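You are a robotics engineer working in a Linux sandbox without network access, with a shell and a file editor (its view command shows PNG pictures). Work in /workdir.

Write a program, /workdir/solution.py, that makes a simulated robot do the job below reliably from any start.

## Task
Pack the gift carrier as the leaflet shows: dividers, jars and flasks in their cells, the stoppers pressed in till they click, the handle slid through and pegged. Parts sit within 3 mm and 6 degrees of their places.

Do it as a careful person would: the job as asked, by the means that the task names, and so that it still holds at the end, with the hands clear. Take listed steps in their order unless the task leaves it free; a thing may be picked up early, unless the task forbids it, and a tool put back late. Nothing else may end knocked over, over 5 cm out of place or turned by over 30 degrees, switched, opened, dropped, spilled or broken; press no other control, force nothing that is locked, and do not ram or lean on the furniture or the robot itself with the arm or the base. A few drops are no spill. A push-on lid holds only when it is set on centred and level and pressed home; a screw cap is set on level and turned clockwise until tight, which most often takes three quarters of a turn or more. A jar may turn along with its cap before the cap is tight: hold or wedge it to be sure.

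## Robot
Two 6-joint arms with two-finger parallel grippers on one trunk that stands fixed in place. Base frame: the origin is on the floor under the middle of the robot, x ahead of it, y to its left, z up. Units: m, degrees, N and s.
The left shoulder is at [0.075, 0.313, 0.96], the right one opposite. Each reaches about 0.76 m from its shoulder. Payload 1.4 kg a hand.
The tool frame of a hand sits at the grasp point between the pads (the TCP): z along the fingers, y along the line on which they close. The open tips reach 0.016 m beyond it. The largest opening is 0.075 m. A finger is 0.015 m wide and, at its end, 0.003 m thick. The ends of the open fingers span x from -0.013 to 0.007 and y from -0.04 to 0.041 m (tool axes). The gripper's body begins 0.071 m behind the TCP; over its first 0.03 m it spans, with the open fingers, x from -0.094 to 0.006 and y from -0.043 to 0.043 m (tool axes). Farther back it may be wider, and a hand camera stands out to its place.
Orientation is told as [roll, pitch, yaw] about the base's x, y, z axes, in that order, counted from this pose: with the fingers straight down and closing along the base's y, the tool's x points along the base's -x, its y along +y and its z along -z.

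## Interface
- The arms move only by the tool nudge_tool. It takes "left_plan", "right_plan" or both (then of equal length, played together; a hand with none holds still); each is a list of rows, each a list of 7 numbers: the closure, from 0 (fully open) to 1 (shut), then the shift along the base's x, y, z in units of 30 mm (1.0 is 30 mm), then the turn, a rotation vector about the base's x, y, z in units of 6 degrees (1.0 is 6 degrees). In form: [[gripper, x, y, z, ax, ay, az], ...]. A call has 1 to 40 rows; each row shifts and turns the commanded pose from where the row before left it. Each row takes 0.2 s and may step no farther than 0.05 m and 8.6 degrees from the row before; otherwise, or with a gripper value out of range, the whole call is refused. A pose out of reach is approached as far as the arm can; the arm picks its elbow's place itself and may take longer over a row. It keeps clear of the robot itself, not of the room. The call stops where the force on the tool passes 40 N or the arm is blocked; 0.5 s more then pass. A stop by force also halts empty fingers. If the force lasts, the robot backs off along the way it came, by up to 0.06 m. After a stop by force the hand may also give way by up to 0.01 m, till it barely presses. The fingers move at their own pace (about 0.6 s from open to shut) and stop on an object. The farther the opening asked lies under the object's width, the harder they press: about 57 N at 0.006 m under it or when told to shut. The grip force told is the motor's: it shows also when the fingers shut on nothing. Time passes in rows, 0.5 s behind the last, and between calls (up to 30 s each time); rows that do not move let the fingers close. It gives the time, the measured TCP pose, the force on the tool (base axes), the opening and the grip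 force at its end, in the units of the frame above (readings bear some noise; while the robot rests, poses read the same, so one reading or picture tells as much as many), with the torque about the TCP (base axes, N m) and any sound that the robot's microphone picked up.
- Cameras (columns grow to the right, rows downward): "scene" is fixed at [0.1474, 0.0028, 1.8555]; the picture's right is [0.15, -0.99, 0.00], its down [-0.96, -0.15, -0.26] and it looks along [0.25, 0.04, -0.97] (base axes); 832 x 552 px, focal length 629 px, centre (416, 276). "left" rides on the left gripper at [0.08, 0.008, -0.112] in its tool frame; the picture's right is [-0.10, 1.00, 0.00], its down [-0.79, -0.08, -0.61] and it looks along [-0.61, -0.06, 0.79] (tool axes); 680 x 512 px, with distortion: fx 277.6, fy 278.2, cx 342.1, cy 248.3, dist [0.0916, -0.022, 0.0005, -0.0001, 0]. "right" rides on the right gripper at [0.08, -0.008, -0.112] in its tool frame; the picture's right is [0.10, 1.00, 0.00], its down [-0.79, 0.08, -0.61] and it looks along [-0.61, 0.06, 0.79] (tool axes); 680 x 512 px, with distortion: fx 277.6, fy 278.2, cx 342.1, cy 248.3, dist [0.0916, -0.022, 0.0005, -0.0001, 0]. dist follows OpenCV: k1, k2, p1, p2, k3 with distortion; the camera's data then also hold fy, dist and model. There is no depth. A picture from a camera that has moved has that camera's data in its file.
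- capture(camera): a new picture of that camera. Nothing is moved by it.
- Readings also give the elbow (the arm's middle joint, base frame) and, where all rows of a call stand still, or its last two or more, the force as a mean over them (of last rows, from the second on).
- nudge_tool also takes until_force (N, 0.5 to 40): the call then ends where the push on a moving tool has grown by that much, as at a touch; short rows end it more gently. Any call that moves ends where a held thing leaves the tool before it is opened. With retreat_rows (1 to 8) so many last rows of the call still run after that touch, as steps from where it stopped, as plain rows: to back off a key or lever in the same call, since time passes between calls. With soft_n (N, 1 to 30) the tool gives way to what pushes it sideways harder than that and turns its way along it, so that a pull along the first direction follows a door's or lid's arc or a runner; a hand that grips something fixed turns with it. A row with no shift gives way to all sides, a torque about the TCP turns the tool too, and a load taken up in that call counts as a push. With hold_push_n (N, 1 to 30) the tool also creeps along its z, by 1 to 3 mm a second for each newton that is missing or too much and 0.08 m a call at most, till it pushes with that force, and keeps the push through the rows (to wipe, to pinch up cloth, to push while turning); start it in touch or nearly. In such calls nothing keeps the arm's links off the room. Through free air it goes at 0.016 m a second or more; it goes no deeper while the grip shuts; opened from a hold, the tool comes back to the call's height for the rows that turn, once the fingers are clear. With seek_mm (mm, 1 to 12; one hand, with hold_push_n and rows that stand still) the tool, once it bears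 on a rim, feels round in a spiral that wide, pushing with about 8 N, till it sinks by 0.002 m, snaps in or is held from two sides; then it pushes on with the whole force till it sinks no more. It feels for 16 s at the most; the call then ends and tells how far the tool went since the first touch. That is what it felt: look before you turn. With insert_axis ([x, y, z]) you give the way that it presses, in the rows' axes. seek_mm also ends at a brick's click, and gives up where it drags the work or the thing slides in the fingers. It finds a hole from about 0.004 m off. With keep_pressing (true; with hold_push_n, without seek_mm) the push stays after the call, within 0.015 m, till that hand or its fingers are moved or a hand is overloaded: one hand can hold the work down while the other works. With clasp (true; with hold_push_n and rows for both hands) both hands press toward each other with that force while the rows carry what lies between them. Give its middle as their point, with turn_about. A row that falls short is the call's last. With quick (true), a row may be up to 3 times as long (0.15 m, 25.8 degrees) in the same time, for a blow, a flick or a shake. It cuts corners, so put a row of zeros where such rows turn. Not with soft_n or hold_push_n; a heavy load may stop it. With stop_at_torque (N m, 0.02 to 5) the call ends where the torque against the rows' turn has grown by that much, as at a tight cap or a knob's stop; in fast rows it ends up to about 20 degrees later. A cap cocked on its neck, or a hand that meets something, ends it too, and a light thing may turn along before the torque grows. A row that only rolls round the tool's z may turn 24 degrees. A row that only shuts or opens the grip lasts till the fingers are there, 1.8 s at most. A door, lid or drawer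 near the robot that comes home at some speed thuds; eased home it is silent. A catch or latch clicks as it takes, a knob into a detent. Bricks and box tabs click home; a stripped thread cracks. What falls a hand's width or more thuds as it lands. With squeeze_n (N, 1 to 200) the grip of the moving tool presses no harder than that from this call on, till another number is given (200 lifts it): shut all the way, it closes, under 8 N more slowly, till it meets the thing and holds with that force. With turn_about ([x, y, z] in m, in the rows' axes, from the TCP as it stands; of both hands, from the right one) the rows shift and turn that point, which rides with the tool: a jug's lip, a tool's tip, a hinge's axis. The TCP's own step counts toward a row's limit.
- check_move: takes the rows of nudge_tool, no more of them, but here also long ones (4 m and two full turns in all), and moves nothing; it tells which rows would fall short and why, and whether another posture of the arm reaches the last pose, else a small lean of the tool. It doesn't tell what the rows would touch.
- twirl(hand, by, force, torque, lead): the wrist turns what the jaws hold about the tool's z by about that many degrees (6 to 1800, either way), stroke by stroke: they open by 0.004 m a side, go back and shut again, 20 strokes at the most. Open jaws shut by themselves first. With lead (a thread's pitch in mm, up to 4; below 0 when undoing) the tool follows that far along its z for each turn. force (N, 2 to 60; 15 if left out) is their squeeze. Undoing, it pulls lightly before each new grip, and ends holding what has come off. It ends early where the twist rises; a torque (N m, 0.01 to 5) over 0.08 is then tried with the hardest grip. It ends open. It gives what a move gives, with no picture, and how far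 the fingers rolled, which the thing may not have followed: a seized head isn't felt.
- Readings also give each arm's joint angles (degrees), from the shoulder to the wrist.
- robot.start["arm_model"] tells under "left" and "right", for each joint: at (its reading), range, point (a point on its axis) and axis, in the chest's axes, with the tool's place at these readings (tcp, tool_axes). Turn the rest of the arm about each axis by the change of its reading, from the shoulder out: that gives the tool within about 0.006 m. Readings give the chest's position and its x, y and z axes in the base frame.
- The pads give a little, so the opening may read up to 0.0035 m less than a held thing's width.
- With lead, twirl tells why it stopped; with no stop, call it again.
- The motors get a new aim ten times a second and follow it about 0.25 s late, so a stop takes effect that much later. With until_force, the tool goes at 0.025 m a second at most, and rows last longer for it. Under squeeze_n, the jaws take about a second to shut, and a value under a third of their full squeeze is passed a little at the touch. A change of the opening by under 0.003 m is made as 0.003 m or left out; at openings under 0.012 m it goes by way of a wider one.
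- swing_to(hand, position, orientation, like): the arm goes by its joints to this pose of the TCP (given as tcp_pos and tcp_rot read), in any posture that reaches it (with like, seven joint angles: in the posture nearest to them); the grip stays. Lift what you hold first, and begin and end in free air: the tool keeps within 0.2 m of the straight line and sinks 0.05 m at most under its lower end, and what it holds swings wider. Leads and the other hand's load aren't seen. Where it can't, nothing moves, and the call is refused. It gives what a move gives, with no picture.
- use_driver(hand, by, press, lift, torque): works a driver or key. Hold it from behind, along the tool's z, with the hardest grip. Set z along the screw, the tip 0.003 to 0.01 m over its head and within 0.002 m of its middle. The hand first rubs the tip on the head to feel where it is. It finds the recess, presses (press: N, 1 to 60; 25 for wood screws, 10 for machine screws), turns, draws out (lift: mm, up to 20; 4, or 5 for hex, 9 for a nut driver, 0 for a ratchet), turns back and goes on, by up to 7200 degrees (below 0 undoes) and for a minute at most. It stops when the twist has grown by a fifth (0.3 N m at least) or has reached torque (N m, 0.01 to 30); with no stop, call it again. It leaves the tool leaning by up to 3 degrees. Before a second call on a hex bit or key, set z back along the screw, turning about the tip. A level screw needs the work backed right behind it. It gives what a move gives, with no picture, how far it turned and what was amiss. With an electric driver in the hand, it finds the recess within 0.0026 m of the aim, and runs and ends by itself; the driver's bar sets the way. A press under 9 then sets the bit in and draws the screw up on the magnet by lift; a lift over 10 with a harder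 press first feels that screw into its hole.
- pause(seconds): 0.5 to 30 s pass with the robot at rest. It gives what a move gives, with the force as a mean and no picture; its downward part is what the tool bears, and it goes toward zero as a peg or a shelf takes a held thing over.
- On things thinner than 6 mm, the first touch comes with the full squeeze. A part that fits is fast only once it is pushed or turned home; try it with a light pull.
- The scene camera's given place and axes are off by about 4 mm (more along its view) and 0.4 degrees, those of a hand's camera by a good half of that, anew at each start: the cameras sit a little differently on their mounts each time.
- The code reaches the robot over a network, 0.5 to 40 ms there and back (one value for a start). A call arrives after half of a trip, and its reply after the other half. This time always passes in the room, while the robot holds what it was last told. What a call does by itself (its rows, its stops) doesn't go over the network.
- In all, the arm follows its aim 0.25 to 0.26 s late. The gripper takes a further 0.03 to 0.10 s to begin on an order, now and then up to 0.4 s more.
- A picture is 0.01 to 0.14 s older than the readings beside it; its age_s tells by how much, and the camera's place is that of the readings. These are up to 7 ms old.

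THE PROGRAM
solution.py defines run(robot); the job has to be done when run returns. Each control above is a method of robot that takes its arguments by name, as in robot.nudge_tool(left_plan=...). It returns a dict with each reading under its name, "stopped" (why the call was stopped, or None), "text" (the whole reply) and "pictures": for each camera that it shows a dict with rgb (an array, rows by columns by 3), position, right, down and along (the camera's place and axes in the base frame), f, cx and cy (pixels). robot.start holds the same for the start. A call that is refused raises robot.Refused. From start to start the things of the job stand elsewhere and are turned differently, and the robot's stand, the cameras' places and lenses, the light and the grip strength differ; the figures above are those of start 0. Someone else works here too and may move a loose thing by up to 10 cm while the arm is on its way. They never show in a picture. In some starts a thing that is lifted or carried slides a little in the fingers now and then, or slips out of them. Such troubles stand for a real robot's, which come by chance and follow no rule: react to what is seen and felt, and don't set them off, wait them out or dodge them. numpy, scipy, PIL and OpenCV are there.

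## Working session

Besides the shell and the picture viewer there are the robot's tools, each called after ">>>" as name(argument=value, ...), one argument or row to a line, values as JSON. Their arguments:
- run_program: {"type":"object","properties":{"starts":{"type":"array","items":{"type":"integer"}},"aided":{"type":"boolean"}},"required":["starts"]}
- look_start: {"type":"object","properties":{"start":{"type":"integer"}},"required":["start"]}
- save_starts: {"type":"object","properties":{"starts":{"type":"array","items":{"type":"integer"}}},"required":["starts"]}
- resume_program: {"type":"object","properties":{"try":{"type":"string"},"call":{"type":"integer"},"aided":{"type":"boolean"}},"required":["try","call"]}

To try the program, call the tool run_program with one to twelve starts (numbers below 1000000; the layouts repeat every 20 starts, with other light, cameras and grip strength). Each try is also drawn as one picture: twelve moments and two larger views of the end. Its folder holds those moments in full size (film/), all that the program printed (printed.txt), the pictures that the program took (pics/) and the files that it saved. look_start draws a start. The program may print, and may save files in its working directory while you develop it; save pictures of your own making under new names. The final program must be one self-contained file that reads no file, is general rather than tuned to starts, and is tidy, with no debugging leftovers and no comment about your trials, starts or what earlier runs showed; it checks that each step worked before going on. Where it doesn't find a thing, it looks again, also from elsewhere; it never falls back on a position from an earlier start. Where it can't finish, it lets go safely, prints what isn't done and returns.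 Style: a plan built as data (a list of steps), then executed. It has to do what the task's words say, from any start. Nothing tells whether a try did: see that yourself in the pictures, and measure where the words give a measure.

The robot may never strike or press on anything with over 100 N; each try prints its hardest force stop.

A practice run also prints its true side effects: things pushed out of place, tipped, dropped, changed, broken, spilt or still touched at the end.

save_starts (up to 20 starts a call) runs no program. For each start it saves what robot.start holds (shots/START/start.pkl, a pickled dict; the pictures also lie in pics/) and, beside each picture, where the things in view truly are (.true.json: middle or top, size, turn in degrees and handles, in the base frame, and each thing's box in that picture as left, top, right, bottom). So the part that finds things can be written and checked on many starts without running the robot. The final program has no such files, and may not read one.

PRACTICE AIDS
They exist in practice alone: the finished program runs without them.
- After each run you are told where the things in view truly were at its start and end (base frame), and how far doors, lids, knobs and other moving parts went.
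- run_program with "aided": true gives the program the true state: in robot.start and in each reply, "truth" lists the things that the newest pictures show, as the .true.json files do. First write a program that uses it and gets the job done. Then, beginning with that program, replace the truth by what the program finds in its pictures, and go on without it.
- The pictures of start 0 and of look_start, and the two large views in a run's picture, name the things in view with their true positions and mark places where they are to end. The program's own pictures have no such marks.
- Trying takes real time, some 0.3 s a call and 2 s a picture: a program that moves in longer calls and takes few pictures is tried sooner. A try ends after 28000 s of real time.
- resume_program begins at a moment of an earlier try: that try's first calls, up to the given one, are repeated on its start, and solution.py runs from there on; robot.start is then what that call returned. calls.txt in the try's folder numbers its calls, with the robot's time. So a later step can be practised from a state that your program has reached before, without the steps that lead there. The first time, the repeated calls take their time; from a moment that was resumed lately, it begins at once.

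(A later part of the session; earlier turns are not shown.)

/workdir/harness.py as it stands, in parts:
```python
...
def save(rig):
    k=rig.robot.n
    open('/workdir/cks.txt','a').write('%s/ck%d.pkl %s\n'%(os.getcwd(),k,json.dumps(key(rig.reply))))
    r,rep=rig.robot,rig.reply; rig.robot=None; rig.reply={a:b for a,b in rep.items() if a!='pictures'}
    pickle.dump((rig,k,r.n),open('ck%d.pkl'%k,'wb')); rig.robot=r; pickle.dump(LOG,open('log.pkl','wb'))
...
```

>>> run_program(
  starts=[75,76,77,78,79,80,81,82],
  aided=true,
)

```text
start 75: the program ran to its end; ended at 1585 s after 983 calls; force stops 1, the hardest at 42 N; side effects: gc jar purple on the floor; gc handle is still touched; picture: runs/041_start75/film.png
truly, at the start (base frame, m): gift carrier middle [0.475, 0.054, 0.846], turned -89.0 degrees; long card divider middle [0.553, -0.244, 0.798], turned -84.0 degrees; carrier handle middle [0.404, -0.26, 0.787], turned -84.0 degrees; small ajvar jar middle [0.418, 0.232, 0.818], turned -90.0 degrees; brandy flask middle [0.509, 0.537, 0.787], turned 180.0 degrees; small plum butter jar middle [0.37, 0.529, 0.788], turned 2.0 degrees; brandy flask middle [0.518, 0.32, 0.827], turned -90.0 degrees; small apricot jar middle [0.418, 0.32, 0.818], turned -90.0 degrees; brandy flask middle [0.518, 0.232, 0.827], turned -90.0 degrees; short card divider middle [0.503, -0.249, 0.798], turned -84.0 degrees; handle peg middle [0.348, -0.375, 0.777], turned -132.0 degrees; short card divider middle [0.455, -0.254, 0.798], turned -84.0 degrees; handle peg middle [0.367, -0.234, 0.777], turned -3.0 degrees; flask stopper middle [0.307, 0.465, 0.774], turned -8.0 degrees; flask stopper middle [0.288, 0.389, 0.774], turned -146.0 degrees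; flask stopper middle [0.29, 0.281, 0.774], turned -171.0 degrees
truly, at the end (base frame, m): gift carrier middle [0.369, 0.02, 0.846], turned -90.0 degrees; long card divider middle [0.369, 0.02, 0.794], turned -90.0 degrees; carrier handle middle [0.379, -0.245, 0.915], turned -88.0 degrees; small ajvar jar middle [0.335, 0.084, 0.814], turned 168.0 degrees; brandy flask middle [0.401, 0.085, 0.823], turned -158.0 degrees; brandy flask middle [0.401, 0.018, 0.823], turned -132.0 degrees; small apricot jar middle [0.338, -0.045, 0.814], turned -144.0 degrees; brandy flask middle [0.403, -0.047, 0.823], turned -180.0 degrees; short card divider middle [0.369, -0.012, 0.794], turned 0.0 degrees; handle peg middle [0.347, -0.376, 0.777], turned -132.0 degrees; short card divider middle [0.369, 0.053, 0.794], turned 0.0 degrees; handle peg middle [0.366, -0.234, 0.777], turned -3.0 degrees; flask stopper middle [0.401, 0.085, 0.883], turned -74.0 degrees; flask stopper middle [0.403, -0.047, 0.883], turned 70.0 degrees; flask stopper middle [0.401, 0.018, 0.883], turned 147.0 degrees; divider board middle [0.444, -0.255, 0.778], turned -84.0 degrees
10@578 the left arm was stopped: row 3 (left hand): the force on t creep<put_down<fetch
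10@606 the plum butter jar cannot be set down as it lies in the hand hover<__init__
10@609 the plum butter jar cannot be set down as it lies in the hand hover<__init__
10@648 the plum butter jar is not where it was best_fit<locate<put_down<fetch
10@698 no plum butter jar is in sight next_part
10@747 no plum butter jar is in sight next_part
10@796 no plum butter jar is in sight next_part
12@979 the handle does not go in pass_through
undone [10, 12, 13, 14] calls 983 real 1579

start 76: the program ran to its end; ended at 1089 s after 798 calls; force stops 0; side effects: none; picture: runs/041_start76/film.png
truly, at the start (base frame, m): gift carrier middle [0.437, 0.033, 0.846], turned -102.0 degrees; long card divider middle [0.547, -0.256, 0.798], turned -94.0 degrees; carrier handle middle [0.397, -0.246, 0.787], turned -94.0 degrees; small ajvar jar middle [0.418, 0.282, 0.818], turned -90.0 degrees; brandy flask middle [0.518, 0.458, 0.827], turned -90.0 degrees; small plum butter jar middle [0.437, 0.49, 0.818], turned -55.0 degrees; brandy flask middle [0.518, 0.37, 0.827], turned -90.0 degrees; small apricot jar middle [0.399, 0.379, 0.818], turned -177.0 degrees; brandy flask middle [0.518, 0.282, 0.827], turned -90.0 degrees; short card divider middle [0.497, -0.253, 0.798], turned -94.0 degrees; handle peg middle [0.358, -0.338, 0.777], turned -35.0 degrees; short card divider middle [0.449, -0.25, 0.798], turned -94.0 degrees; handle peg middle [0.419, -0.331, 0.777], turned -2.0 degrees; flask stopper middle [0.299, 0.451, 0.783], turned 55.0 degrees; flask stopper middle [0.333, 0.37, 0.784], turned -90.0 degrees; flask stopper middle [0.333, 0.282, 0.784], turned -90.0 degrees
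truly, at the end (base frame, m): gift carrier middle [0.375, 0.033, 0.846], turned -90.0 degrees; carrier handle middle [0.375, 0.034, 0.909], turned -90.0 degrees; small ajvar jar middle [0.343, 0.099, 0.814], turned 156.0 degrees; brandy flask middle [0.409, 0.033, 0.823], turned -156.0 degrees; small plum butter jar middle [0.343, 0.034, 0.814], turned -109.0 degrees; brandy flask middle [0.407, 0.099, 0.823], turned -144.0 degrees; small apricot jar middle [0.343, -0.031, 0.814], turned 118.0 degrees; brandy flask middle [0.407, -0.032, 0.823], turned 157.0 degrees; short card divider middle [0.375, 0.001, 0.794], turned -180.0 degrees; handle peg middle [0.374, 0.15, 0.914], turned -159.0 degrees; short card divider middle [0.375, 0.066, 0.794], turned -180.0 degrees; handle peg middle [0.375, -0.082, 0.914], turned -177.0 degrees; flask stopper middle [0.407, -0.032, 0.883], turned -70.0 degrees; flask stopper middle [0.409, 0.033, 0.883], turned 6.0 degrees; preserves board middle [0.433, 0.37, 0.771], turned -90.0 degrees; divider board middle [0.437, -0.249, 0.778], turned -94.0 degrees
3@257 refit mine 1.8 -0.9 0.0 | true 0.9 -0.5 -0.0 tilt 0
true 1.1 0.7 0.7 0.3 1.5 1.6 0.2 1.5 ? 1.0 1.1 1.4 1.0 2.0 1.3
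undone [] calls 798 real 1109

start 77: the program ran to its end; ended at 371 s after 200 calls; force stops 0; side effects: gc cross0 is still touched; picture: runs/041_start77/film.png
truly, at the start (base frame, m): gift carrier middle [0.469, 0.138, 0.846], turned -95.0 degrees; long card divider middle [0.599, -0.143, 0.798], turned -87.0 degrees; carrier handle middle [0.45, -0.151, 0.787], turned -87.0 degrees; small ajvar jar middle [0.468, 0.332, 0.818], turned -90.0 degrees; brandy flask middle [0.598, 0.55, 0.827], turned 123.0 degrees; small plum butter jar middle [0.444, 0.625, 0.788], turned 4.0 degrees; brandy flask middle [0.564, 0.398, 0.827], turned 90.0 degrees; small apricot jar middle [0.468, 0.42, 0.818], turned -90.0 degrees; brandy flask middle [0.567, 0.314, 0.827], turned 12.0 degrees; short card divider middle [0.549, -0.146, 0.798], turned -87.0 degrees; handle peg middle [0.401, -0.279, 0.777], turned 21.0 degrees; short card divider middle [0.502, -0.148, 0.798], turned -87.0 degrees; handle peg middle [0.509, -0.251, 0.777], turned 148.0 degrees; flask stopper middle [0.34, 0.501, 0.773], turned -37.0 degrees; flask stopper middle [0.523, 0.482, 0.783], turned -167.0 degrees; flask stopper middle [0.338, 0.353, 0.774], turned 8.0 degrees
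truly, at the end (base frame, m): gift carrier middle [0.409, 0.123, 0.846], turned -90.0 degrees; long card divider middle [0.409, 0.123, 0.794], turned -89.0 degrees; carrier handle middle [0.454, -0.151, 0.787], turned -87.0 degrees; small ajvar jar middle [0.468, 0.332, 0.818], turned -90.0 degrees; brandy flask middle [0.598, 0.55, 0.827], turned 123.0 degrees; small plum butter jar middle [0.444, 0.625, 0.788], turned 4.0 degrees; brandy flask middle [0.564, 0.398, 0.827], turned 90.0 degrees; small apricot jar middle [0.468, 0.42, 0.818], turned -90.0 degrees; brandy flask middle [0.567, 0.314, 0.827], turned 12.0 degrees; short card divider middle [0.56, -0.168, 0.85], turned -87.0 degrees; handle peg middle [0.406, -0.278, 0.777], turned 21.0 degrees; short card divider middle [0.503, -0.149, 0.798], turned -87.0 degrees; handle peg middle [0.513, -0.251, 0.777], turned 149.0 degrees; flask stopper middle [0.34, 0.501, 0.773], turned -37.0 degrees; flask stopper middle [0.523, 0.482, 0.783], turned -167.0 degrees; flask stopper middle [0.338, 0.353, 0.774], turned 8.0 degrees
1@117 the short divider is not where it was best_fit<locate<pick<take<fetch
1@179 the short divider cannot be handed over meeting<hand_over
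1@182 the short divider cannot be handed over meeting<hand_over
1@185 the short divider cannot be handed over meeting<hand_over
1@188 the short divider cannot be handed over meeting<hand_over
1@191 the short divider cannot be handed over meeting<hand_over
1@194 the short divider cannot be handed over meeting<hand_over
2@197 the short divider cannot be handed over meeting<hand_over
undone [1, 2, 3, 4, 5, 6, 7, 8, 9, 10, 11, 12, 13, 14] calls 200 real 424

start 78: the program ran to its end; ended at 1237 s after 892 calls; force stops 0; side effects: none; picture: runs/041_start78/film.png
truly, at the start (base frame, m): gift carrier middle [0.434, 0.046, 0.846], turned -88.0 degrees; long card divider middle [0.543, -0.221, 0.798], turned -91.0 degrees; carrier handle middle [0.393, -0.217, 0.787], turned -91.0 degrees; small ajvar jar middle [0.442, 0.289, 0.818], turned -73.0 degrees; brandy flask middle [0.525, 0.49, 0.827], turned -96.0 degrees; small plum butter jar middle [0.405, 0.483, 0.818], turned 160.0 degrees; brandy flask middle [0.524, 0.364, 0.827], turned -93.0 degrees; small apricot jar middle [0.424, 0.369, 0.818], turned -93.0 degrees; brandy flask middle [0.52, 0.276, 0.827], turned -93.0 degrees; short card divider middle [0.493, -0.22, 0.798], turned -91.0 degrees; handle peg middle [0.312, -0.283, 0.792], turned -154.0 degrees; short card divider middle [0.445, -0.219, 0.798], turned -91.0 degrees; handle peg middle [0.452, -0.334, 0.777], turned -51.0 degrees; flask stopper middle [0.341, 0.248, 0.783], turned -176.0 degrees; flask stopper middle [0.339, 0.373, 0.784], turned -93.0 degrees; flask stopper middle [0.337, 0.507, 0.783], turned 43.0 degrees
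truly, at the end (base frame, m): gift carrier middle [0.396, 0.106, 0.846], turned -89.0 degrees; long card divider middle [0.396, 0.106, 0.794], turned -89.0 degrees; carrier handle middle [0.396, 0.107, 0.909], turned -88.0 degrees; small ajvar jar middle [0.362, 0.17, 0.814], turned 175.0 degrees; brandy flask middle [0.429, 0.107, 0.823], turned -148.0 degrees; small plum butter jar middle [0.363, 0.105, 0.814], turned 108.0 degrees; brandy flask middle [0.426, 0.172, 0.823], turned -146.0 degrees; small apricot jar middle [0.366, 0.041, 0.814], turned -152.0 degrees; brandy flask middle [0.43, 0.041, 0.823], turned 95.0 degrees; short card divider middle [0.397, 0.074, 0.794], turned -178.0 degrees; handle peg middle [0.393, 0.223, 0.914], turned -114.0 degrees; short card divider middle [0.395, 0.139, 0.794], turned 1.0 degrees; handle peg middle [0.399, -0.009, 0.914], turned -179.0 degrees; flask stopper middle [0.426, 0.172, 0.883], turned 70.0 degrees; flask stopper middle [0.429, 0.107, 0.883], turned 177.0 degrees; flask stopper middle [0.43, 0.041, 0.883], turned 38.0 degrees
0@94 refit mine 0.1 -1.7 1.7 | true -0.0 0.0 0.5 tilt 0
3@268 refit mine 1.0 1.9 0.9 | true 0.5 3.4 -0.0 tilt 0
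10@612 refit mine -2.9 -0.5 0.4 | true -2.7 -0.5 0.5 tilt 0
5@695 refit mine 1.9 -1.0 0.3 | true 0.4 -1.4 -0.0 tilt 0
true 0.5 0.7 0.7 0.8 0.6 0.8 0.9 0.5 0.8 0.5 0.7 1.3 1.0 1.1 1.0
undone [] calls 892 real 1237

start 79: the program ran to its end; ended at 1096 s after 790 calls; force stops 0; side effects: none; picture: runs/041_start79/film.png
truly, at the start (base frame, m): gift carrier middle [0.518, -0.023, 0.846], turned -88.0 degrees; long card divider middle [0.591, -0.301, 0.798], turned -92.0 degrees; carrier handle middle [0.441, -0.295, 0.787], turned -92.0 degrees; small ajvar jar middle [0.463, 0.181, 0.818], turned -87.0 degrees; brandy flask middle [0.549, 0.379, 0.827], turned -81.0 degrees; small plum butter jar middle [0.439, 0.387, 0.818], turned 21.0 degrees; brandy flask middle [0.558, 0.274, 0.827], turned -87.0 degrees; small apricot jar middle [0.477, 0.276, 0.818], turned -89.0 degrees; brandy flask middle [0.544, 0.153, 0.827], turned -55.0 degrees; short card divider middle [0.541, -0.299, 0.798], turned -92.0 degrees; handle peg middle [0.399, -0.366, 0.777], turned 110.0 degrees; short card divider middle [0.493, -0.297, 0.798], turned -92.0 degrees; handle peg middle [0.555, -0.4, 0.777], turned -147.0 degrees; flask stopper middle [0.351, 0.193, 0.784], turned 89.0 degrees; flask stopper middle [0.395, 0.312, 0.784], turned 158.0 degrees; flask stopper middle [0.61, 0.401, 0.773], turned -141.0 degrees
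truly, at the end (base frame, m): gift carrier middle [0.404, -0.016, 0.846], turned -91.0 degrees; long card divider middle [0.404, -0.015, 0.794], turned -91.0 degrees; carrier handle middle [0.403, -0.016, 0.909], turned -91.0 degrees; small ajvar jar middle [0.373, 0.05, 0.814], turned 170.0 degrees; brandy flask middle [0.437, -0.017, 0.823], turned -136.0 degrees; small plum butter jar middle [0.372, -0.014, 0.814], turned -22.0 degrees; brandy flask middle [0.438, 0.047, 0.823], turned -141.0 degrees; small apricot jar middle [0.371, -0.08, 0.814], turned -144.0 degrees; brandy flask middle [0.436, -0.082, 0.823], turned -146.0 degrees; short card divider middle [0.404, -0.048, 0.794], turned 179.0 degrees; handle peg middle [0.404, 0.1, 0.914], turned 3.0 degrees; short card divider middle [0.404, 0.017, 0.794], turned 179.0 degrees; handle peg middle [0.403, -0.132, 0.914], turned 163.0 degrees; flask stopper middle [0.436, -0.082, 0.883], turned -2.0 degrees; flask stopper middle [0.437, -0.017, 0.883], turned 115.0 degrees; flask stopper middle [0.438, 0.047, 0.883], turned -172.0 degrees
true 1.1 0.9 0.9 0.7 0.6 1.4 0.8 0.7 1.5 0.9 1.7 0.9 1.0 1.9 0.9
undone [] calls 790 real 1153

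start 80: the program ran to its end; ended at 1158 s after 858 calls; force stops 0; side effects: none; picture: runs/041_start80/film.png
truly, at the start (base frame, m): gift carrier middle [0.505, 0.102, 0.846], turned -93.0 degrees; long card divider middle [0.604, -0.207, 0.798], turned -86.0 degrees; carrier handle middle [0.461, -0.183, 0.787], turned -93.0 degrees; small ajvar jar middle [0.466, 0.275, 0.818], turned -90.0 degrees; brandy flask middle [0.566, 0.451, 0.827], turned -90.0 degrees; small plum butter jar middle [0.485, 0.453, 0.818], turned 119.0 degrees; brandy flask middle [0.566, 0.363, 0.827], turned -90.0 degrees; small apricot jar middle [0.484, 0.356, 0.818], turned -145.0 degrees; brandy flask middle [0.566, 0.275, 0.827], turned -90.0 degrees; short card divider middle [0.554, -0.21, 0.798], turned -86.0 degrees; handle peg middle [0.367, -0.162, 0.777], turned -9.0 degrees; short card divider middle [0.506, -0.213, 0.798], turned -86.0 degrees; handle peg middle [0.397, -0.326, 0.777], turned 11.0 degrees; flask stopper middle [0.417, 0.427, 0.783], turned 91.0 degrees; flask stopper middle [0.408, 0.307, 0.784], turned 47.0 degrees; flask stopper middle [0.358, 0.252, 0.784], turned 91.0 degrees
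truly, at the end (base frame, m): gift carrier middle [0.411, 0.084, 0.846], turned -91.0 degrees; long card divider middle [0.411, 0.084, 0.794], turned -91.0 degrees; carrier handle middle [0.411, 0.084, 0.909], turned -91.0 degrees; small ajvar jar middle [0.379, 0.148, 0.814], turned 155.0 degrees; brandy flask middle [0.445, 0.148, 0.823], turned 47.0 degrees; small plum butter jar middle [0.378, 0.085, 0.814], turned 64.0 degrees; brandy flask middle [0.444, 0.082, 0.823], turned -133.0 degrees; small apricot jar middle [0.378, 0.02, 0.814], turned 149.0 degrees; brandy flask middle [0.444, 0.019, 0.823], turned 167.0 degrees; short card divider middle [0.41, 0.051, 0.794], turned 179.0 degrees; handle peg middle [0.412, 0.2, 0.914], turned 175.0 degrees; short card divider middle [0.412, 0.116, 0.794], turned 179.0 degrees; handle peg middle [0.409, -0.031, 0.914], turned -149.0 degrees; flask stopper middle [0.445, 0.148, 0.883], turned 18.0 degrees; flask stopper middle [0.444, 0.082, 0.883], turned 14.0 degrees; flask stopper middle [0.444, 0.019, 0.883], turned 1.0 degrees
13@777 refit mine 1.1 4.0 -2.6 | true -1.0 -0.0 -1.0 tilt 0
true 0.5 1.0 1.0 1.1 1.7 1.1 1.1 1.8 1.2 1.3 1.1 1.0 0.2 0.2 1.4
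undone [] calls 858 real 1196

start 81: the program ran to its end; ended at 1325 s after 954 calls; force stops 0; side effects: none; picture: runs/041_start81/film.png
truly, at the start (base frame, m): gift carrier middle [0.493, 0.04, 0.846], turned -101.0 degrees; long card divider middle [0.601, -0.252, 0.798], turned -85.0 degrees; carrier handle middle [0.452, -0.265, 0.787], turned -85.0 degrees; small ajvar jar middle [0.468, 0.232, 0.818], turned -90.0 degrees; brandy flask middle [0.568, 0.408, 0.827], turned -90.0 degrees; small plum butter jar middle [0.473, 0.453, 0.818], turned -126.0 degrees; brandy flask middle [0.568, 0.32, 0.827], turned -90.0 degrees; small apricot jar middle [0.468, 0.32, 0.818], turned -90.0 degrees; brandy flask middle [0.568, 0.232, 0.827], turned -90.0 degrees; short card divider middle [0.552, -0.256, 0.798], turned -85.0 degrees; handle peg middle [0.389, -0.235, 0.792], turned -85.0 degrees; short card divider middle [0.504, -0.26, 0.798], turned -85.0 degrees; handle peg middle [0.425, -0.321, 0.777], turned 19.0 degrees; flask stopper middle [0.351, 0.448, 0.783], turned 162.0 degrees; flask stopper middle [0.407, 0.274, 0.784], turned -5.0 degrees; flask stopper middle [0.358, 0.128, 0.773], turned -71.0 degrees
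truly, at the end (base frame, m): gift carrier middle [0.421, -0.001, 0.846], turned -86.0 degrees; long card divider middle [0.422, -0.001, 0.794], turned -86.0 degrees; carrier handle middle [0.421, 0.0, 0.909], turned -86.0 degrees; small ajvar jar middle [0.386, 0.06, 0.814], turned 173.0 degrees; brandy flask middle [0.459, -0.065, 0.823], turned 160.0 degrees; small plum butter jar middle [0.389, -0.002, 0.814], turned -163.0 degrees; brandy flask middle [0.45, 0.065, 0.823], turned 5.0 degrees; small apricot jar middle [0.394, -0.067, 0.814], turned -139.0 degrees; brandy flask middle [0.456, 0.0, 0.823], turned -116.0 degrees; short card divider middle [0.424, -0.033, 0.794], turned -176.0 degrees; handle peg middle [0.412, 0.116, 0.914], turned 24.0 degrees; short card divider middle [0.419, 0.031, 0.794], turned -175.0 degrees; handle peg middle [0.425, -0.322, 0.777], turned 19.0 degrees; flask stopper middle [0.459, -0.065, 0.883], turned 76.0 degrees; flask stopper middle [0.456, 0.0, 0.883], turned -42.0 degrees; flask stopper middle [0.45, 0.065, 0.883], turned -21.0 degrees
4@290 refit mine 3.7 1.5 -0.0 | true 3.3 2.3 -0.0 tilt 0
3@434 refit mine 2.3 -0.4 -0.3 | true 2.4 0.9 -0.0 tilt 0
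12@821 refit mine -1.4 -0.1 -0.7 | true -1.0 0.1 -1.0 tilt 0
14@904 the right hand is held up creep<pick<take<fetch
14@954 no way to handle the peg first_leg<take<fetch
14@954 no way to handle the peg first_leg<take<fetch
14@954 no way to handle the peg first_leg<take<fetch
14@954 no way to handle the peg first_leg<take<fetch
undone [14] calls 954 real 1323

start 82: the program ran to its end; ended at 1557 s after 1104 calls; force stops 0; side effects: none; picture: runs/041_start82/film.png
truly, at the start (base frame, m): gift carrier middle [0.406, 0.036, 0.846], turned -66.0 degrees; long card divider middle [0.554, -0.296, 0.798], turned -96.0 degrees; carrier handle middle [0.405, -0.279, 0.787], turned -96.0 degrees; small ajvar jar middle [0.411, 0.211, 0.818], turned 5.0 degrees; brandy flask middle [0.551, 0.53, 0.787], turned -178.0 degrees; small plum butter jar middle [0.418, 0.408, 0.818], turned -90.0 degrees; brandy flask middle [0.516, 0.356, 0.827], turned 144.0 degrees; small apricot jar middle [0.406, 0.321, 0.818], turned 0.0 degrees; brandy flask middle [0.507, 0.209, 0.827], turned 99.0 degrees; short card divider middle [0.505, -0.29, 0.798], turned -96.0 degrees; handle peg middle [0.319, -0.388, 0.777], turned 177.0 degrees; short card divider middle [0.457, -0.285, 0.798], turned -96.0 degrees; handle peg middle [0.475, -0.379, 0.777], turned 53.0 degrees; flask stopper middle [0.36, 0.421, 0.784], turned 15.0 degrees; flask stopper middle [0.284, 0.369, 0.772], turned 70.0 degrees; flask stopper middle [0.482, 0.425, 0.783], turned -141.0 degrees
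truly, at the end (base frame, m): gift carrier middle [0.368, 0.004, 0.846], turned -90.0 degrees; long card divider middle [0.367, 0.004, 0.794], turned -90.0 degrees; carrier handle middle [0.368, 0.004, 0.909], turned -89.0 degrees; small ajvar jar middle [0.336, 0.068, 0.814], turned -97.0 degrees; brandy flask middle [0.4, 0.069, 0.823], turned 148.0 degrees; small plum butter jar middle [0.334, 0.004, 0.814], turned -132.0 degrees; brandy flask middle [0.401, 0.003, 0.823], turned 91.0 degrees; small apricot jar middle [0.335, -0.061, 0.814], turned -53.0 degrees; brandy flask middle [0.401, -0.062, 0.823], turned -2.0 degrees; short card divider middle [0.368, -0.028, 0.794], turned -180.0 degrees; handle peg middle [0.367, 0.12, 0.914], turned -25.0 degrees; short card divider middle [0.367, 0.036, 0.794], turned -180.0 degrees; handle peg middle [0.369, -0.112, 0.914], turned 167.0 degrees; flask stopper middle [0.401, -0.062, 0.883], turned -52.0 degrees; flask stopper middle [0.401, 0.003, 0.883], turned 165.0 degrees; flask stopper middle [0.4, 0.069, 0.883], turned 164.0 degrees
5@425 refit mine -0.9 2.4 -0.2 | true -0.5 2.6 -0.0 tilt 0
7@595 refit mine 1.3 0.2 1.2 | true 1.0 -0.5 1.1 tilt 0
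5@826 refit mine 1.2 2.3 -0.5 | true 0.9 1.5 -0.0 tilt 0
11@860 refit mine -2.2 -0.2 0.9 | true -1.1 0.5 0.5 tilt 0
11@892 refit mine -1.7 -1.1 -0.5 | true -1.1 -0.5 0.5 tilt 0
true 1.1 1.1 0.7 1.1 1.1 0.3 1.2 1.2 0.3 1.2 1.6 0.9 0.2 0.6 0.6
undone [] calls 1104 real 1550
```

```bash
cd /workdir; awk '$1>=555 && $1<=702' runs/041_start75/dev.txt | cut -c1-250; ls runs/041_start75 | grep "ov_10\|ov_12"
```

```text
 555    creep l 0.9/-1 0.4/0 0.5/0 1.4/1 0.3g1 lead 0.6 -1.5 -1.3 F -1.3 0.5 4.2
 559    fit carrier lr 0.50 n905 d 0.1 0.5 -0.1 0.0 0.0 -0.1 
 559    fit ajvar jar lr 0.70 n212 d -1.3 0.3 -0.6 0.7 -0.5 -0.0 err -0.1 1.6 -0.8 tilt 1/0
 560 done 9 t 798 real 880 mine 0.3 -1.5 -0.6 | true 1.9 -1.5 0.5 tilt 0
 560 STEP 10 the plum butter jar at
 560  pick plum butter jar left at 376.1 535.3 792.5 up 0.04 grip -0.0 0.0 52.5 lean -91 tilt 3 cost 0.2 play 7.5
 564    fit plum butter jar ll 0.49 n381 d -0.3 -0.5 0.4 -0.9 -0.0 -0.6 err 5.4 0.1 2.7 tilt 89/90 BAD
 571    creep l 1.1/1 0.8/1 0.2/0 0.7/-0 0.6/1 0.4/-0 1.0/0 lead -0.3 -1.4 -1.3 F 0.2 -0.2 1.6
 572    opening 55.0 53.1
 576    fit plum butter jar l 0.52 n136 d 0.1 -2.1 2.4 -0.4 0.0 -0.1 err 2.9 -3.3 2.8 tilt 90/91 BAD
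 577    creep l 2.9/3 lead 1.6 -0.9 -1.7 F -3.9 1.5 15.7
 578    send l -> stopped in row 3 (left hand): the force on the tool passed its limit at 42 N (the readings are from after the stop); the commanded pose is now the measured one [] F -2.0 1.6 16.6
 578    creep l 2.2/12 lead 0.0 0.0 0.0 F -2.0 1.6 16.6
 578 TROUBLE Trouble the left arm was stopped: stopped in row 3 (left hand): the force on the tool passed its limit at 42 N (the readings are from after the stop); the commanded pose is now the measured one creep<put_down<fetch
 581 NOT done 10 t 833 real 911 
 581 STEP -2 finding the parts
 606    fit carrier srrrrrrr 0.69 n2921 d 1.0 0.3 -0.3 0.1 -0.0 0.1 
 606 done -2 t 881 real 967 
 606 STEP 10 the plum butter jar at
 606 TROUBLE NoWay the plum butter jar cannot be set down as it lies in the hand hover<__init__
 609 NOT done 10 t 886 real 971 
 609 STEP 10 the plum butter jar at
 609 TROUBLE NoWay the plum butter jar cannot be set down as it lies in the hand hover<__init__
 612 NOT done 10 t 888 real 974 
 612 STEP 10 the plum butter jar at
 614    fit plum butter jar l 0.61 n141 d 0.2 0.2 -1.9 1.3 -2.2 -0.1 err 0.7 0.6 3.5 tilt 87/87
 619    creep l 2.5/-5 2.3/0 1.2/4 2.3/3 0.6g5 lead -0.6 -5.9 -2.7 F 3.9 2.5 19.6
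 625    fit plum butter jar ll 0.49 n383 d -4.3 8.5 4.6 0.1 -0.1 -4.0 err 1.2 -0.6 2.6 tilt 90/90
 625  pick plum butter jar left at 373.7 497.5 792.5 up 0.00 grip -2.9 0.0 90.8 lean -84 tilt 6 cost 0.6 play 7.5
 629    fit plum butter jar ll 0.50 n332 d 0.8 0.3 2.0 0.1 -0.2 0.2 err 2.0 -0.3 4.5 tilt 90/90 BAD
 636    creep l 4.1/0 1.4/1 0.9/1 0.5/0 0.4/0 1.0/1 0.8/-1 lead 2.4 -1.9 -0.7 F 0.7 0.2 1.5
 637    opening 44.9 52.5
 641    fit plum butter jar l 0.61 n109 d -0.4 0.6 1.1 -0.2 0.0 -0.4 err 2.3 -1.2 2.4 tilt 88/88
 642    creep l 3.4/3 lead 1.7 -1.3 -1.2 F -0.5 7.6 20.0
 645    send l -> None ['heard: thud, thud'] F -0.5 0.6 -2.1
 648    fit plum butter jar ll 0.00 n0 d 0.0 0.0 0.0 0.0 0.0 0.0 err 319.5 -142.0 757.9 tilt 90/90 BAD
 648 TROUBLE Lost the plum butter jar is not where it was best_fit<locate<put_down<fetch
 649 NOT done 10 t 941 real 1024 
 649 STEP -2 finding the parts
 698    fit carrier srrllrll 0.69 n3972 d 0.3 -0.5 0.3 0.0 -0.0 -0.1 
 698    fit handle rrrrsrrl 0.65 n2021 d 0.4 -0.4 0.2 0.0 0.0 0.2 err -0.6 -0.0 -1.3 tilt 1/0
 698    fit plum butter jar llllsllr 0.00 n0 d 0.0 0.0 0.0 0.0 0.0 0.0 
 698    fit apricot jar llllllsl 0.58 n1357 d -0.1 -2.6 -0.4 0.2 -0.1 0.0 err 2.3 1.4 1.8 tilt 1/0
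 698    fit peg rrrrrrrs 0.73 n745 d -0.9 -2.4 -0.5 -0.2 -0.3 -0.6 err -1.6 -0.3 -2.6 tilt 92/90
 698    fit peg rrrrsrrl 0.63 n664 d -1.0 0.0 -0.3 1.2 -0.1 0.6 err -0.8 1.0 -1.6 tilt 93/90
 698 done -2 t 1039 real 1116 
 698 STEP 10 the plum butter jar at
 698 TROUBLE Lost no plum butter jar is in sight next_part
 698 NOT done 10 t 1039 real 1116 
 698 STEP -2 finding the parts
ov_10_560.jpg
ov_10_612.jpg
ov_12_900.jpg
```

```bash
cd /workdir && awk '$1>=105 && $1<=182' runs/041_start77/dev.txt | cut -c1-250;  ls runs/041_start77 | grep "ov_1"; awk '$1>=890' runs/041_start81/dev.txt | cut -c1-250 | head -24
```

```text
 107    creep r 3.0/-5 3.8/-0 1.9/0 0.4/2 0.3g1 0.6g0 0.9g0 0.5g0 0.7g-0 0.5g-2 0.8g2 0.5g1 lead 1.6 0.7 2.1 F 3.4 3.5 0.4
 111    fit carrier rl 0.81 n836 d 1.0 -0.2 -0.1 0.0 -0.0 0.1 
 111    fit long divider rl 0.74 n231 d 0.3 0.6 0.2 0.6 0.8 1.0 err -0.7 0.8 -0.2 tilt 1/0
 112 done 0 t 209 real 268 mine -0.8 -0.7 0.3 | true 0.0 0.0 0.5 tilt 0
 112 STEP 1 the short divider at -
 113  pick short divider left at 495.0 -145.8 797.8 up 1.00 grip -39.6 0.0 49.6 lean -42 tilt 42 cost 1.8 play 7.5
 117    fit short divider ll 0.00 n0 d 0.0 0.0 0.0 0.0 0.0 0.0 err -1.7 1.5 -1.3 tilt 1/7
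 117 TROUBLE Lost the short divider is not where it was best_fit<locate<pick<take<fetch
 118 NOT done 1 t 228 real 283 
 118 STEP -2 finding the parts
 165    fit carrier lllrllls 0.78 n4105 d -0.7 1.8 -0.7 0.0 0.1 0.1 
 165    fit short divider rlrrrlrr 0.77 n868 d 3.9 0.1 0.8 -0.3 3.0 0.2 err 0.3 -0.8 0.1 tilt 3/3
 165    fit short divider rlrrrrrl 0.75 n931 d 1.0 -0.2 0.2 0.3 -7.7 0.2 err 0.1 -0.4 -0.5 tilt 7/7
 165    fit handle rlrrrrrr 0.77 n1876 d 3.7 -0.6 0.4 0.0 0.0 0.4 err 0.9 -1.2 -0.1 tilt 0/0
 165    fit ajvar jar llllllrs 0.66 n1344 d -0.4 0.4 0.7 0.1 0.0 0.0 err -0.2 1.2 0.7 tilt 0/0
 165    fit plum butter jar llllllrl 0.60 n1287 d -1.0 -0.4 -0.1 0.0 0.0 0.1 err -1.7 -0.4 -0.7 tilt 89/90
 165    fit apricot jar llllllsl 0.65 n1193 d -1.0 0.2 0.3 -0.2 0.2 -0.0 err -1.0 1.3 0.2 tilt 0/0
 165    fit flask llllrlsl 0.61 n1390 d -0.3 0.3 0.5 0.1 0.1 0.0 err 0.3 1.0 0.3 tilt 0/0
 165    fit flask lllllsl 0.62 n1211 d -1.4 -0.5 0.2 0.0 0.3 -0.0 err -0.6 1.3 -0.9 tilt 1/0
 165    fit flask lllsrlll 0.60 n1212 d -0.7 0.1 0.8 0.2 -0.1 -0.0 err -0.4 1.1 0.6 tilt 1/0
 165    fit peg rrrrrlrl 0.76 n764 d 3.1 -0.6 0.7 -0.4 0.2 0.8 err -0.2 -1.1 -0.2 tilt 90/90
 165    fit peg rrrrrrrr 0.70 n759 d 4.6 0.5 0.2 0.1 0.0 0.1 err 0.0 -1.2 -0.7 tilt 89/91
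 165    fit stopper llllllll 0.72 n590 d -0.2 0.1 0.8 0.3 0.6 -0.0 err -1.1 1.0 0.3 tilt 3/0
 165    fit stopper llllllsr 0.74 n578 d -0.7 -0.3 1.1 0.2 1.3 -0.0 err -1.1 0.9 1.7 tilt 2/0
 165    fit stopper llslrl 0.76 n462 d -1.3 -0.1 1.3 -0.1 0.1 -0.0 err -1.2 1.1 1.4 tilt 2/0
 165 done -2 t 318 real 362 
 165 STEP 1 the short divider at -
 165  pick short divider right at 547.3 -143.3 798.6 up 1.00 grip -36.2 0.0 49.4 lean 28 tilt 28 cost 1.2 play 7.5
 169    fit short divider rr 0.81 n240 d 0.9 0.6 1.5 0.3 -1.7 0.1 err 1.2 -0.1 1.6 tilt 1/3
 176    creep r 3.5/-3 0.3/0 2.2/3 1.1/1 0.2/1 1.4/1 1.3/-1 lead 0.1 0.6 -1.4 F -4.1 -1.6 1.0
 177    opening 2.0 52.7
 179 TROUBLE NoWay the short divider cannot be handed over meeting<hand_over
 182 NOT done 1 t 346 real 384 
 182 STEP 1 the short divider at -
 182 TROUBLE NoWay the short divider cannot be handed over meeting<hand_over
ov_1_112.jpg
ov_1_165.jpg
 891    creep r 3.5/4 1.7/1 0.8/-0 0.4/1 0.7g-0 0.2g0 0.4g0 0.9g0 0.9g0 0.7g-1 lead 3.0 0.5 -2.8 F 1.0 1.6 1.9
 895    fit carrier rl 0.72 n266 d 1.2 -0.2 -0.2 -0.0 -0.0 -0.3 
 895    fit handle rl 0.77 n283 d -0.2 0.9 -0.0 -0.0 0.1 0.2 err 0.0 0.8 0.2 tilt 0/0
 895    fit peg rl 0.76 n109 d 1.0 1.3 -0.5 0.4 -0.5 0.0 err 0.4 1.2 -0.5 tilt 1/0
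 896 done 13 t 1210 real 1239 mine -2.3 -0.1 -1.3 | true -1.3 -0.8 -1.0 tilt 0
 896 STEP 14 the peg at 116 mm from
 896  pick peg right at 423.9 -318.0 777.0 up -0.02 grip -12.7 0.0 29.6 lean -105 tilt 18 cost 2.3 play 3.5
 900    fit peg rr 0.63 n194 d 0.0 -2.2 -2.5 -0.1 -0.0 -1.0 err -0.4 -0.6 -2.7 tilt 91/90
 904    creep r 1.3/3 1.1/1 0.5/1 0.2/7 lead 0.1 -2.2 -5.5 F 6.1 3.2 16.9
 904 TROUBLE Blocked the right hand is held up creep<pick<take<fetch
Trying again: the right hand is held up
 907 NOT done 14 t 1233 real 1259 
 907 STEP -2 finding the parts
 954    fit carrier lrlsrllr 0.70 n3001 d -0.8 0.5 -0.4 0.0 -0.0 0.4 
 954    fit peg rrrlrsrr 0.67 n598 d -0.4 1.8 2.6 -1.1 -0.4 2.5 err -0.1 0.6 0.3 tilt 90/90
 954 done -2 t 1325 real 1317 
 954 STEP 14 the peg at 116 mm from
 954 TROUBLE NoWay no way to handle the peg first_leg<take<fetch
Trying again: no way to handle the peg
 954 NOT done 14 t 1325 real 1318 
 954 STEP 14 the peg at 116 mm from
 954 TROUBLE NoWay no way to handle the peg first_leg<take<fetch
Trying again: no way to handle the peg
 954 NOT done 14 t 1325 real 1320 
```

```bash
cd /workdir && cat t44.py; python t44.py runs/041_start75/tr578.pkl 2>&1 | cut -c1-200 | head -30; ls runs/041_start75/pics | awk -F_ '$1>=570 && $1<=650' | tr '\n' ' '
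```

```text
import sys,pickle,harness
from sol import *
rig,k,n=pickle.load(open(sys.argv[1],'rb'))
np.set_printoptions(precision=1,suppress=True)
for a in rig.arms.values():
    print(a.side,'q',a.q/DEG,'low',a.chain.low/DEG,'high',a.chain.high/DEG,'T',a.T[:3,3]*1000,'z',a.T[:3,2]*100,'aimq',a.chain.true_angles(a.aim)/DEG,'held',a.held and a.held.kind.name, 'open',a.opening)
    P,r=a.balls(a.q[None],a.opening); g=rig.obstacles(a).gap(P,r)[0]; i=g.argmin(); print('  gap',g[i]*1000,i,len(g),P[0,i]*1000)
for t in rig.table.things: print(t.kind.name,t.middle*1000,'%.2f'%t.T[2,2],bool(t.step))
left q [ -14.4  -72.9  114.9   50.7    0.3 -103.3] low [-173.  -178.     8.   -74.2  -88.  -118. ] high [148.   28.  161.2 101.8  88.  118. ] T [321.1 203.9 811.9] z [ -2.6   1.9 -99.9] aimq [ -14.4  
  gap 14.007834 163 177 [316.4 116.6 930.4]
right q [-36.8 -88.7  76.5  94.4   6.1 -36.4] low [-148.  -178.     8.   -74.3  -88.  -118. ] high [173.   28.  161.3 101.7  88.  118. ] T [ 276.6 -457.5 1036.3] z [ 19.1   1.  -98.2] aimq [-37.  -88.
  gap 30.0 0 177 [ 283.9 -418.4 1023.9]
carrier [369.5  25.7 848.2] 1.00 False
long divider [368.5  26.  796.4] 1.00 True
short divider [369.2  -5.  796.9] 1.00 True
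short divider [369.1  60.2 796.6] 1.00 True
handle [ 404.8 -254.2  787.7] 1.00 False
ajvar jar [335.4  90.4 815.4] 1.00 True
plum butter jar [320.9 197.3 814.4] -0.00 False
apricot jar [422.2 326.5 822.4] 1.00 False
flask [401.3  90.9 825.3] 1.00 True
flask [402.7 -40.6 824.9] 1.00 True
flask [401.4  24.2 824.8] 1.00 True
peg [ 348.1 -368.4  777.1] -0.03 False
peg [ 368.  -227.5  777.9] -0.02 False
stopper [401.6  23.4 884.7] 1.00 True
stopper [401.3  90.9 885.2] 1.00 True
stopper [402.5 -41.5 884.8] 1.00 True
581_left.json 581_left.png 582_right.json 582_right.png 595_left.json 595_left.png 596_right.json 596_right.png 605_left.json 605_left.png 606_right.json 606_right.png 609_left.json 609_left.png 611_left.json 611_left.png 623_left.json 623_left.png 631_right.json 631_right.png 633_right.json 633_right.png 635_right.json 635_right.png 637_right.json 637_right.png 639_right.json 639_right.png 641_right.json 641_right.png 643_right.json 643_right.png 645_right.json 645_right.png 647_right.json 647_right.png 650_right.json 650_right.png 
```

```bash
cd /workdir && python - <<'E'
from PIL import Image
import os
d='runs/041_start75/'
print(sorted(os.listdir(d+'film')))
ims=[Image.open(d+'pics/'+n).resize((510,384)) for n in('581_left.png','595_left.png','596_right.png','605_left.png','609_left.png','611_left.png')]
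M=Image.new('RGB',(1530,768))
for i,m in enumerate(ims): M.paste(m,(i%3*510,i//3*384))
M.save('v/x.jpg',quality=85)
E
sed -n '574,582p' runs/041_start75/calls.txt | cut -c1-150
```

```text
['00_0s.png', '01_57s.png', '02_134s.png', '03_253s.png', '04_391s.png', '05_603s.png', '06_828s.png', '07_980s.png', '08_1159s.png', '09_1475s.png', '10_1549s.png', '11_1585s.png']
574 822.3 s nudge_tool
575 827.1 s nudge_tool
576 827.2 s capture
577 828.4 s nudge_tool
578 829.9 s nudge_tool
579 830.8 s nudge_tool
580 831.5 s nudge_tool
581 832.7 s nudge_tool
582 837.9 s nudge_tool
```

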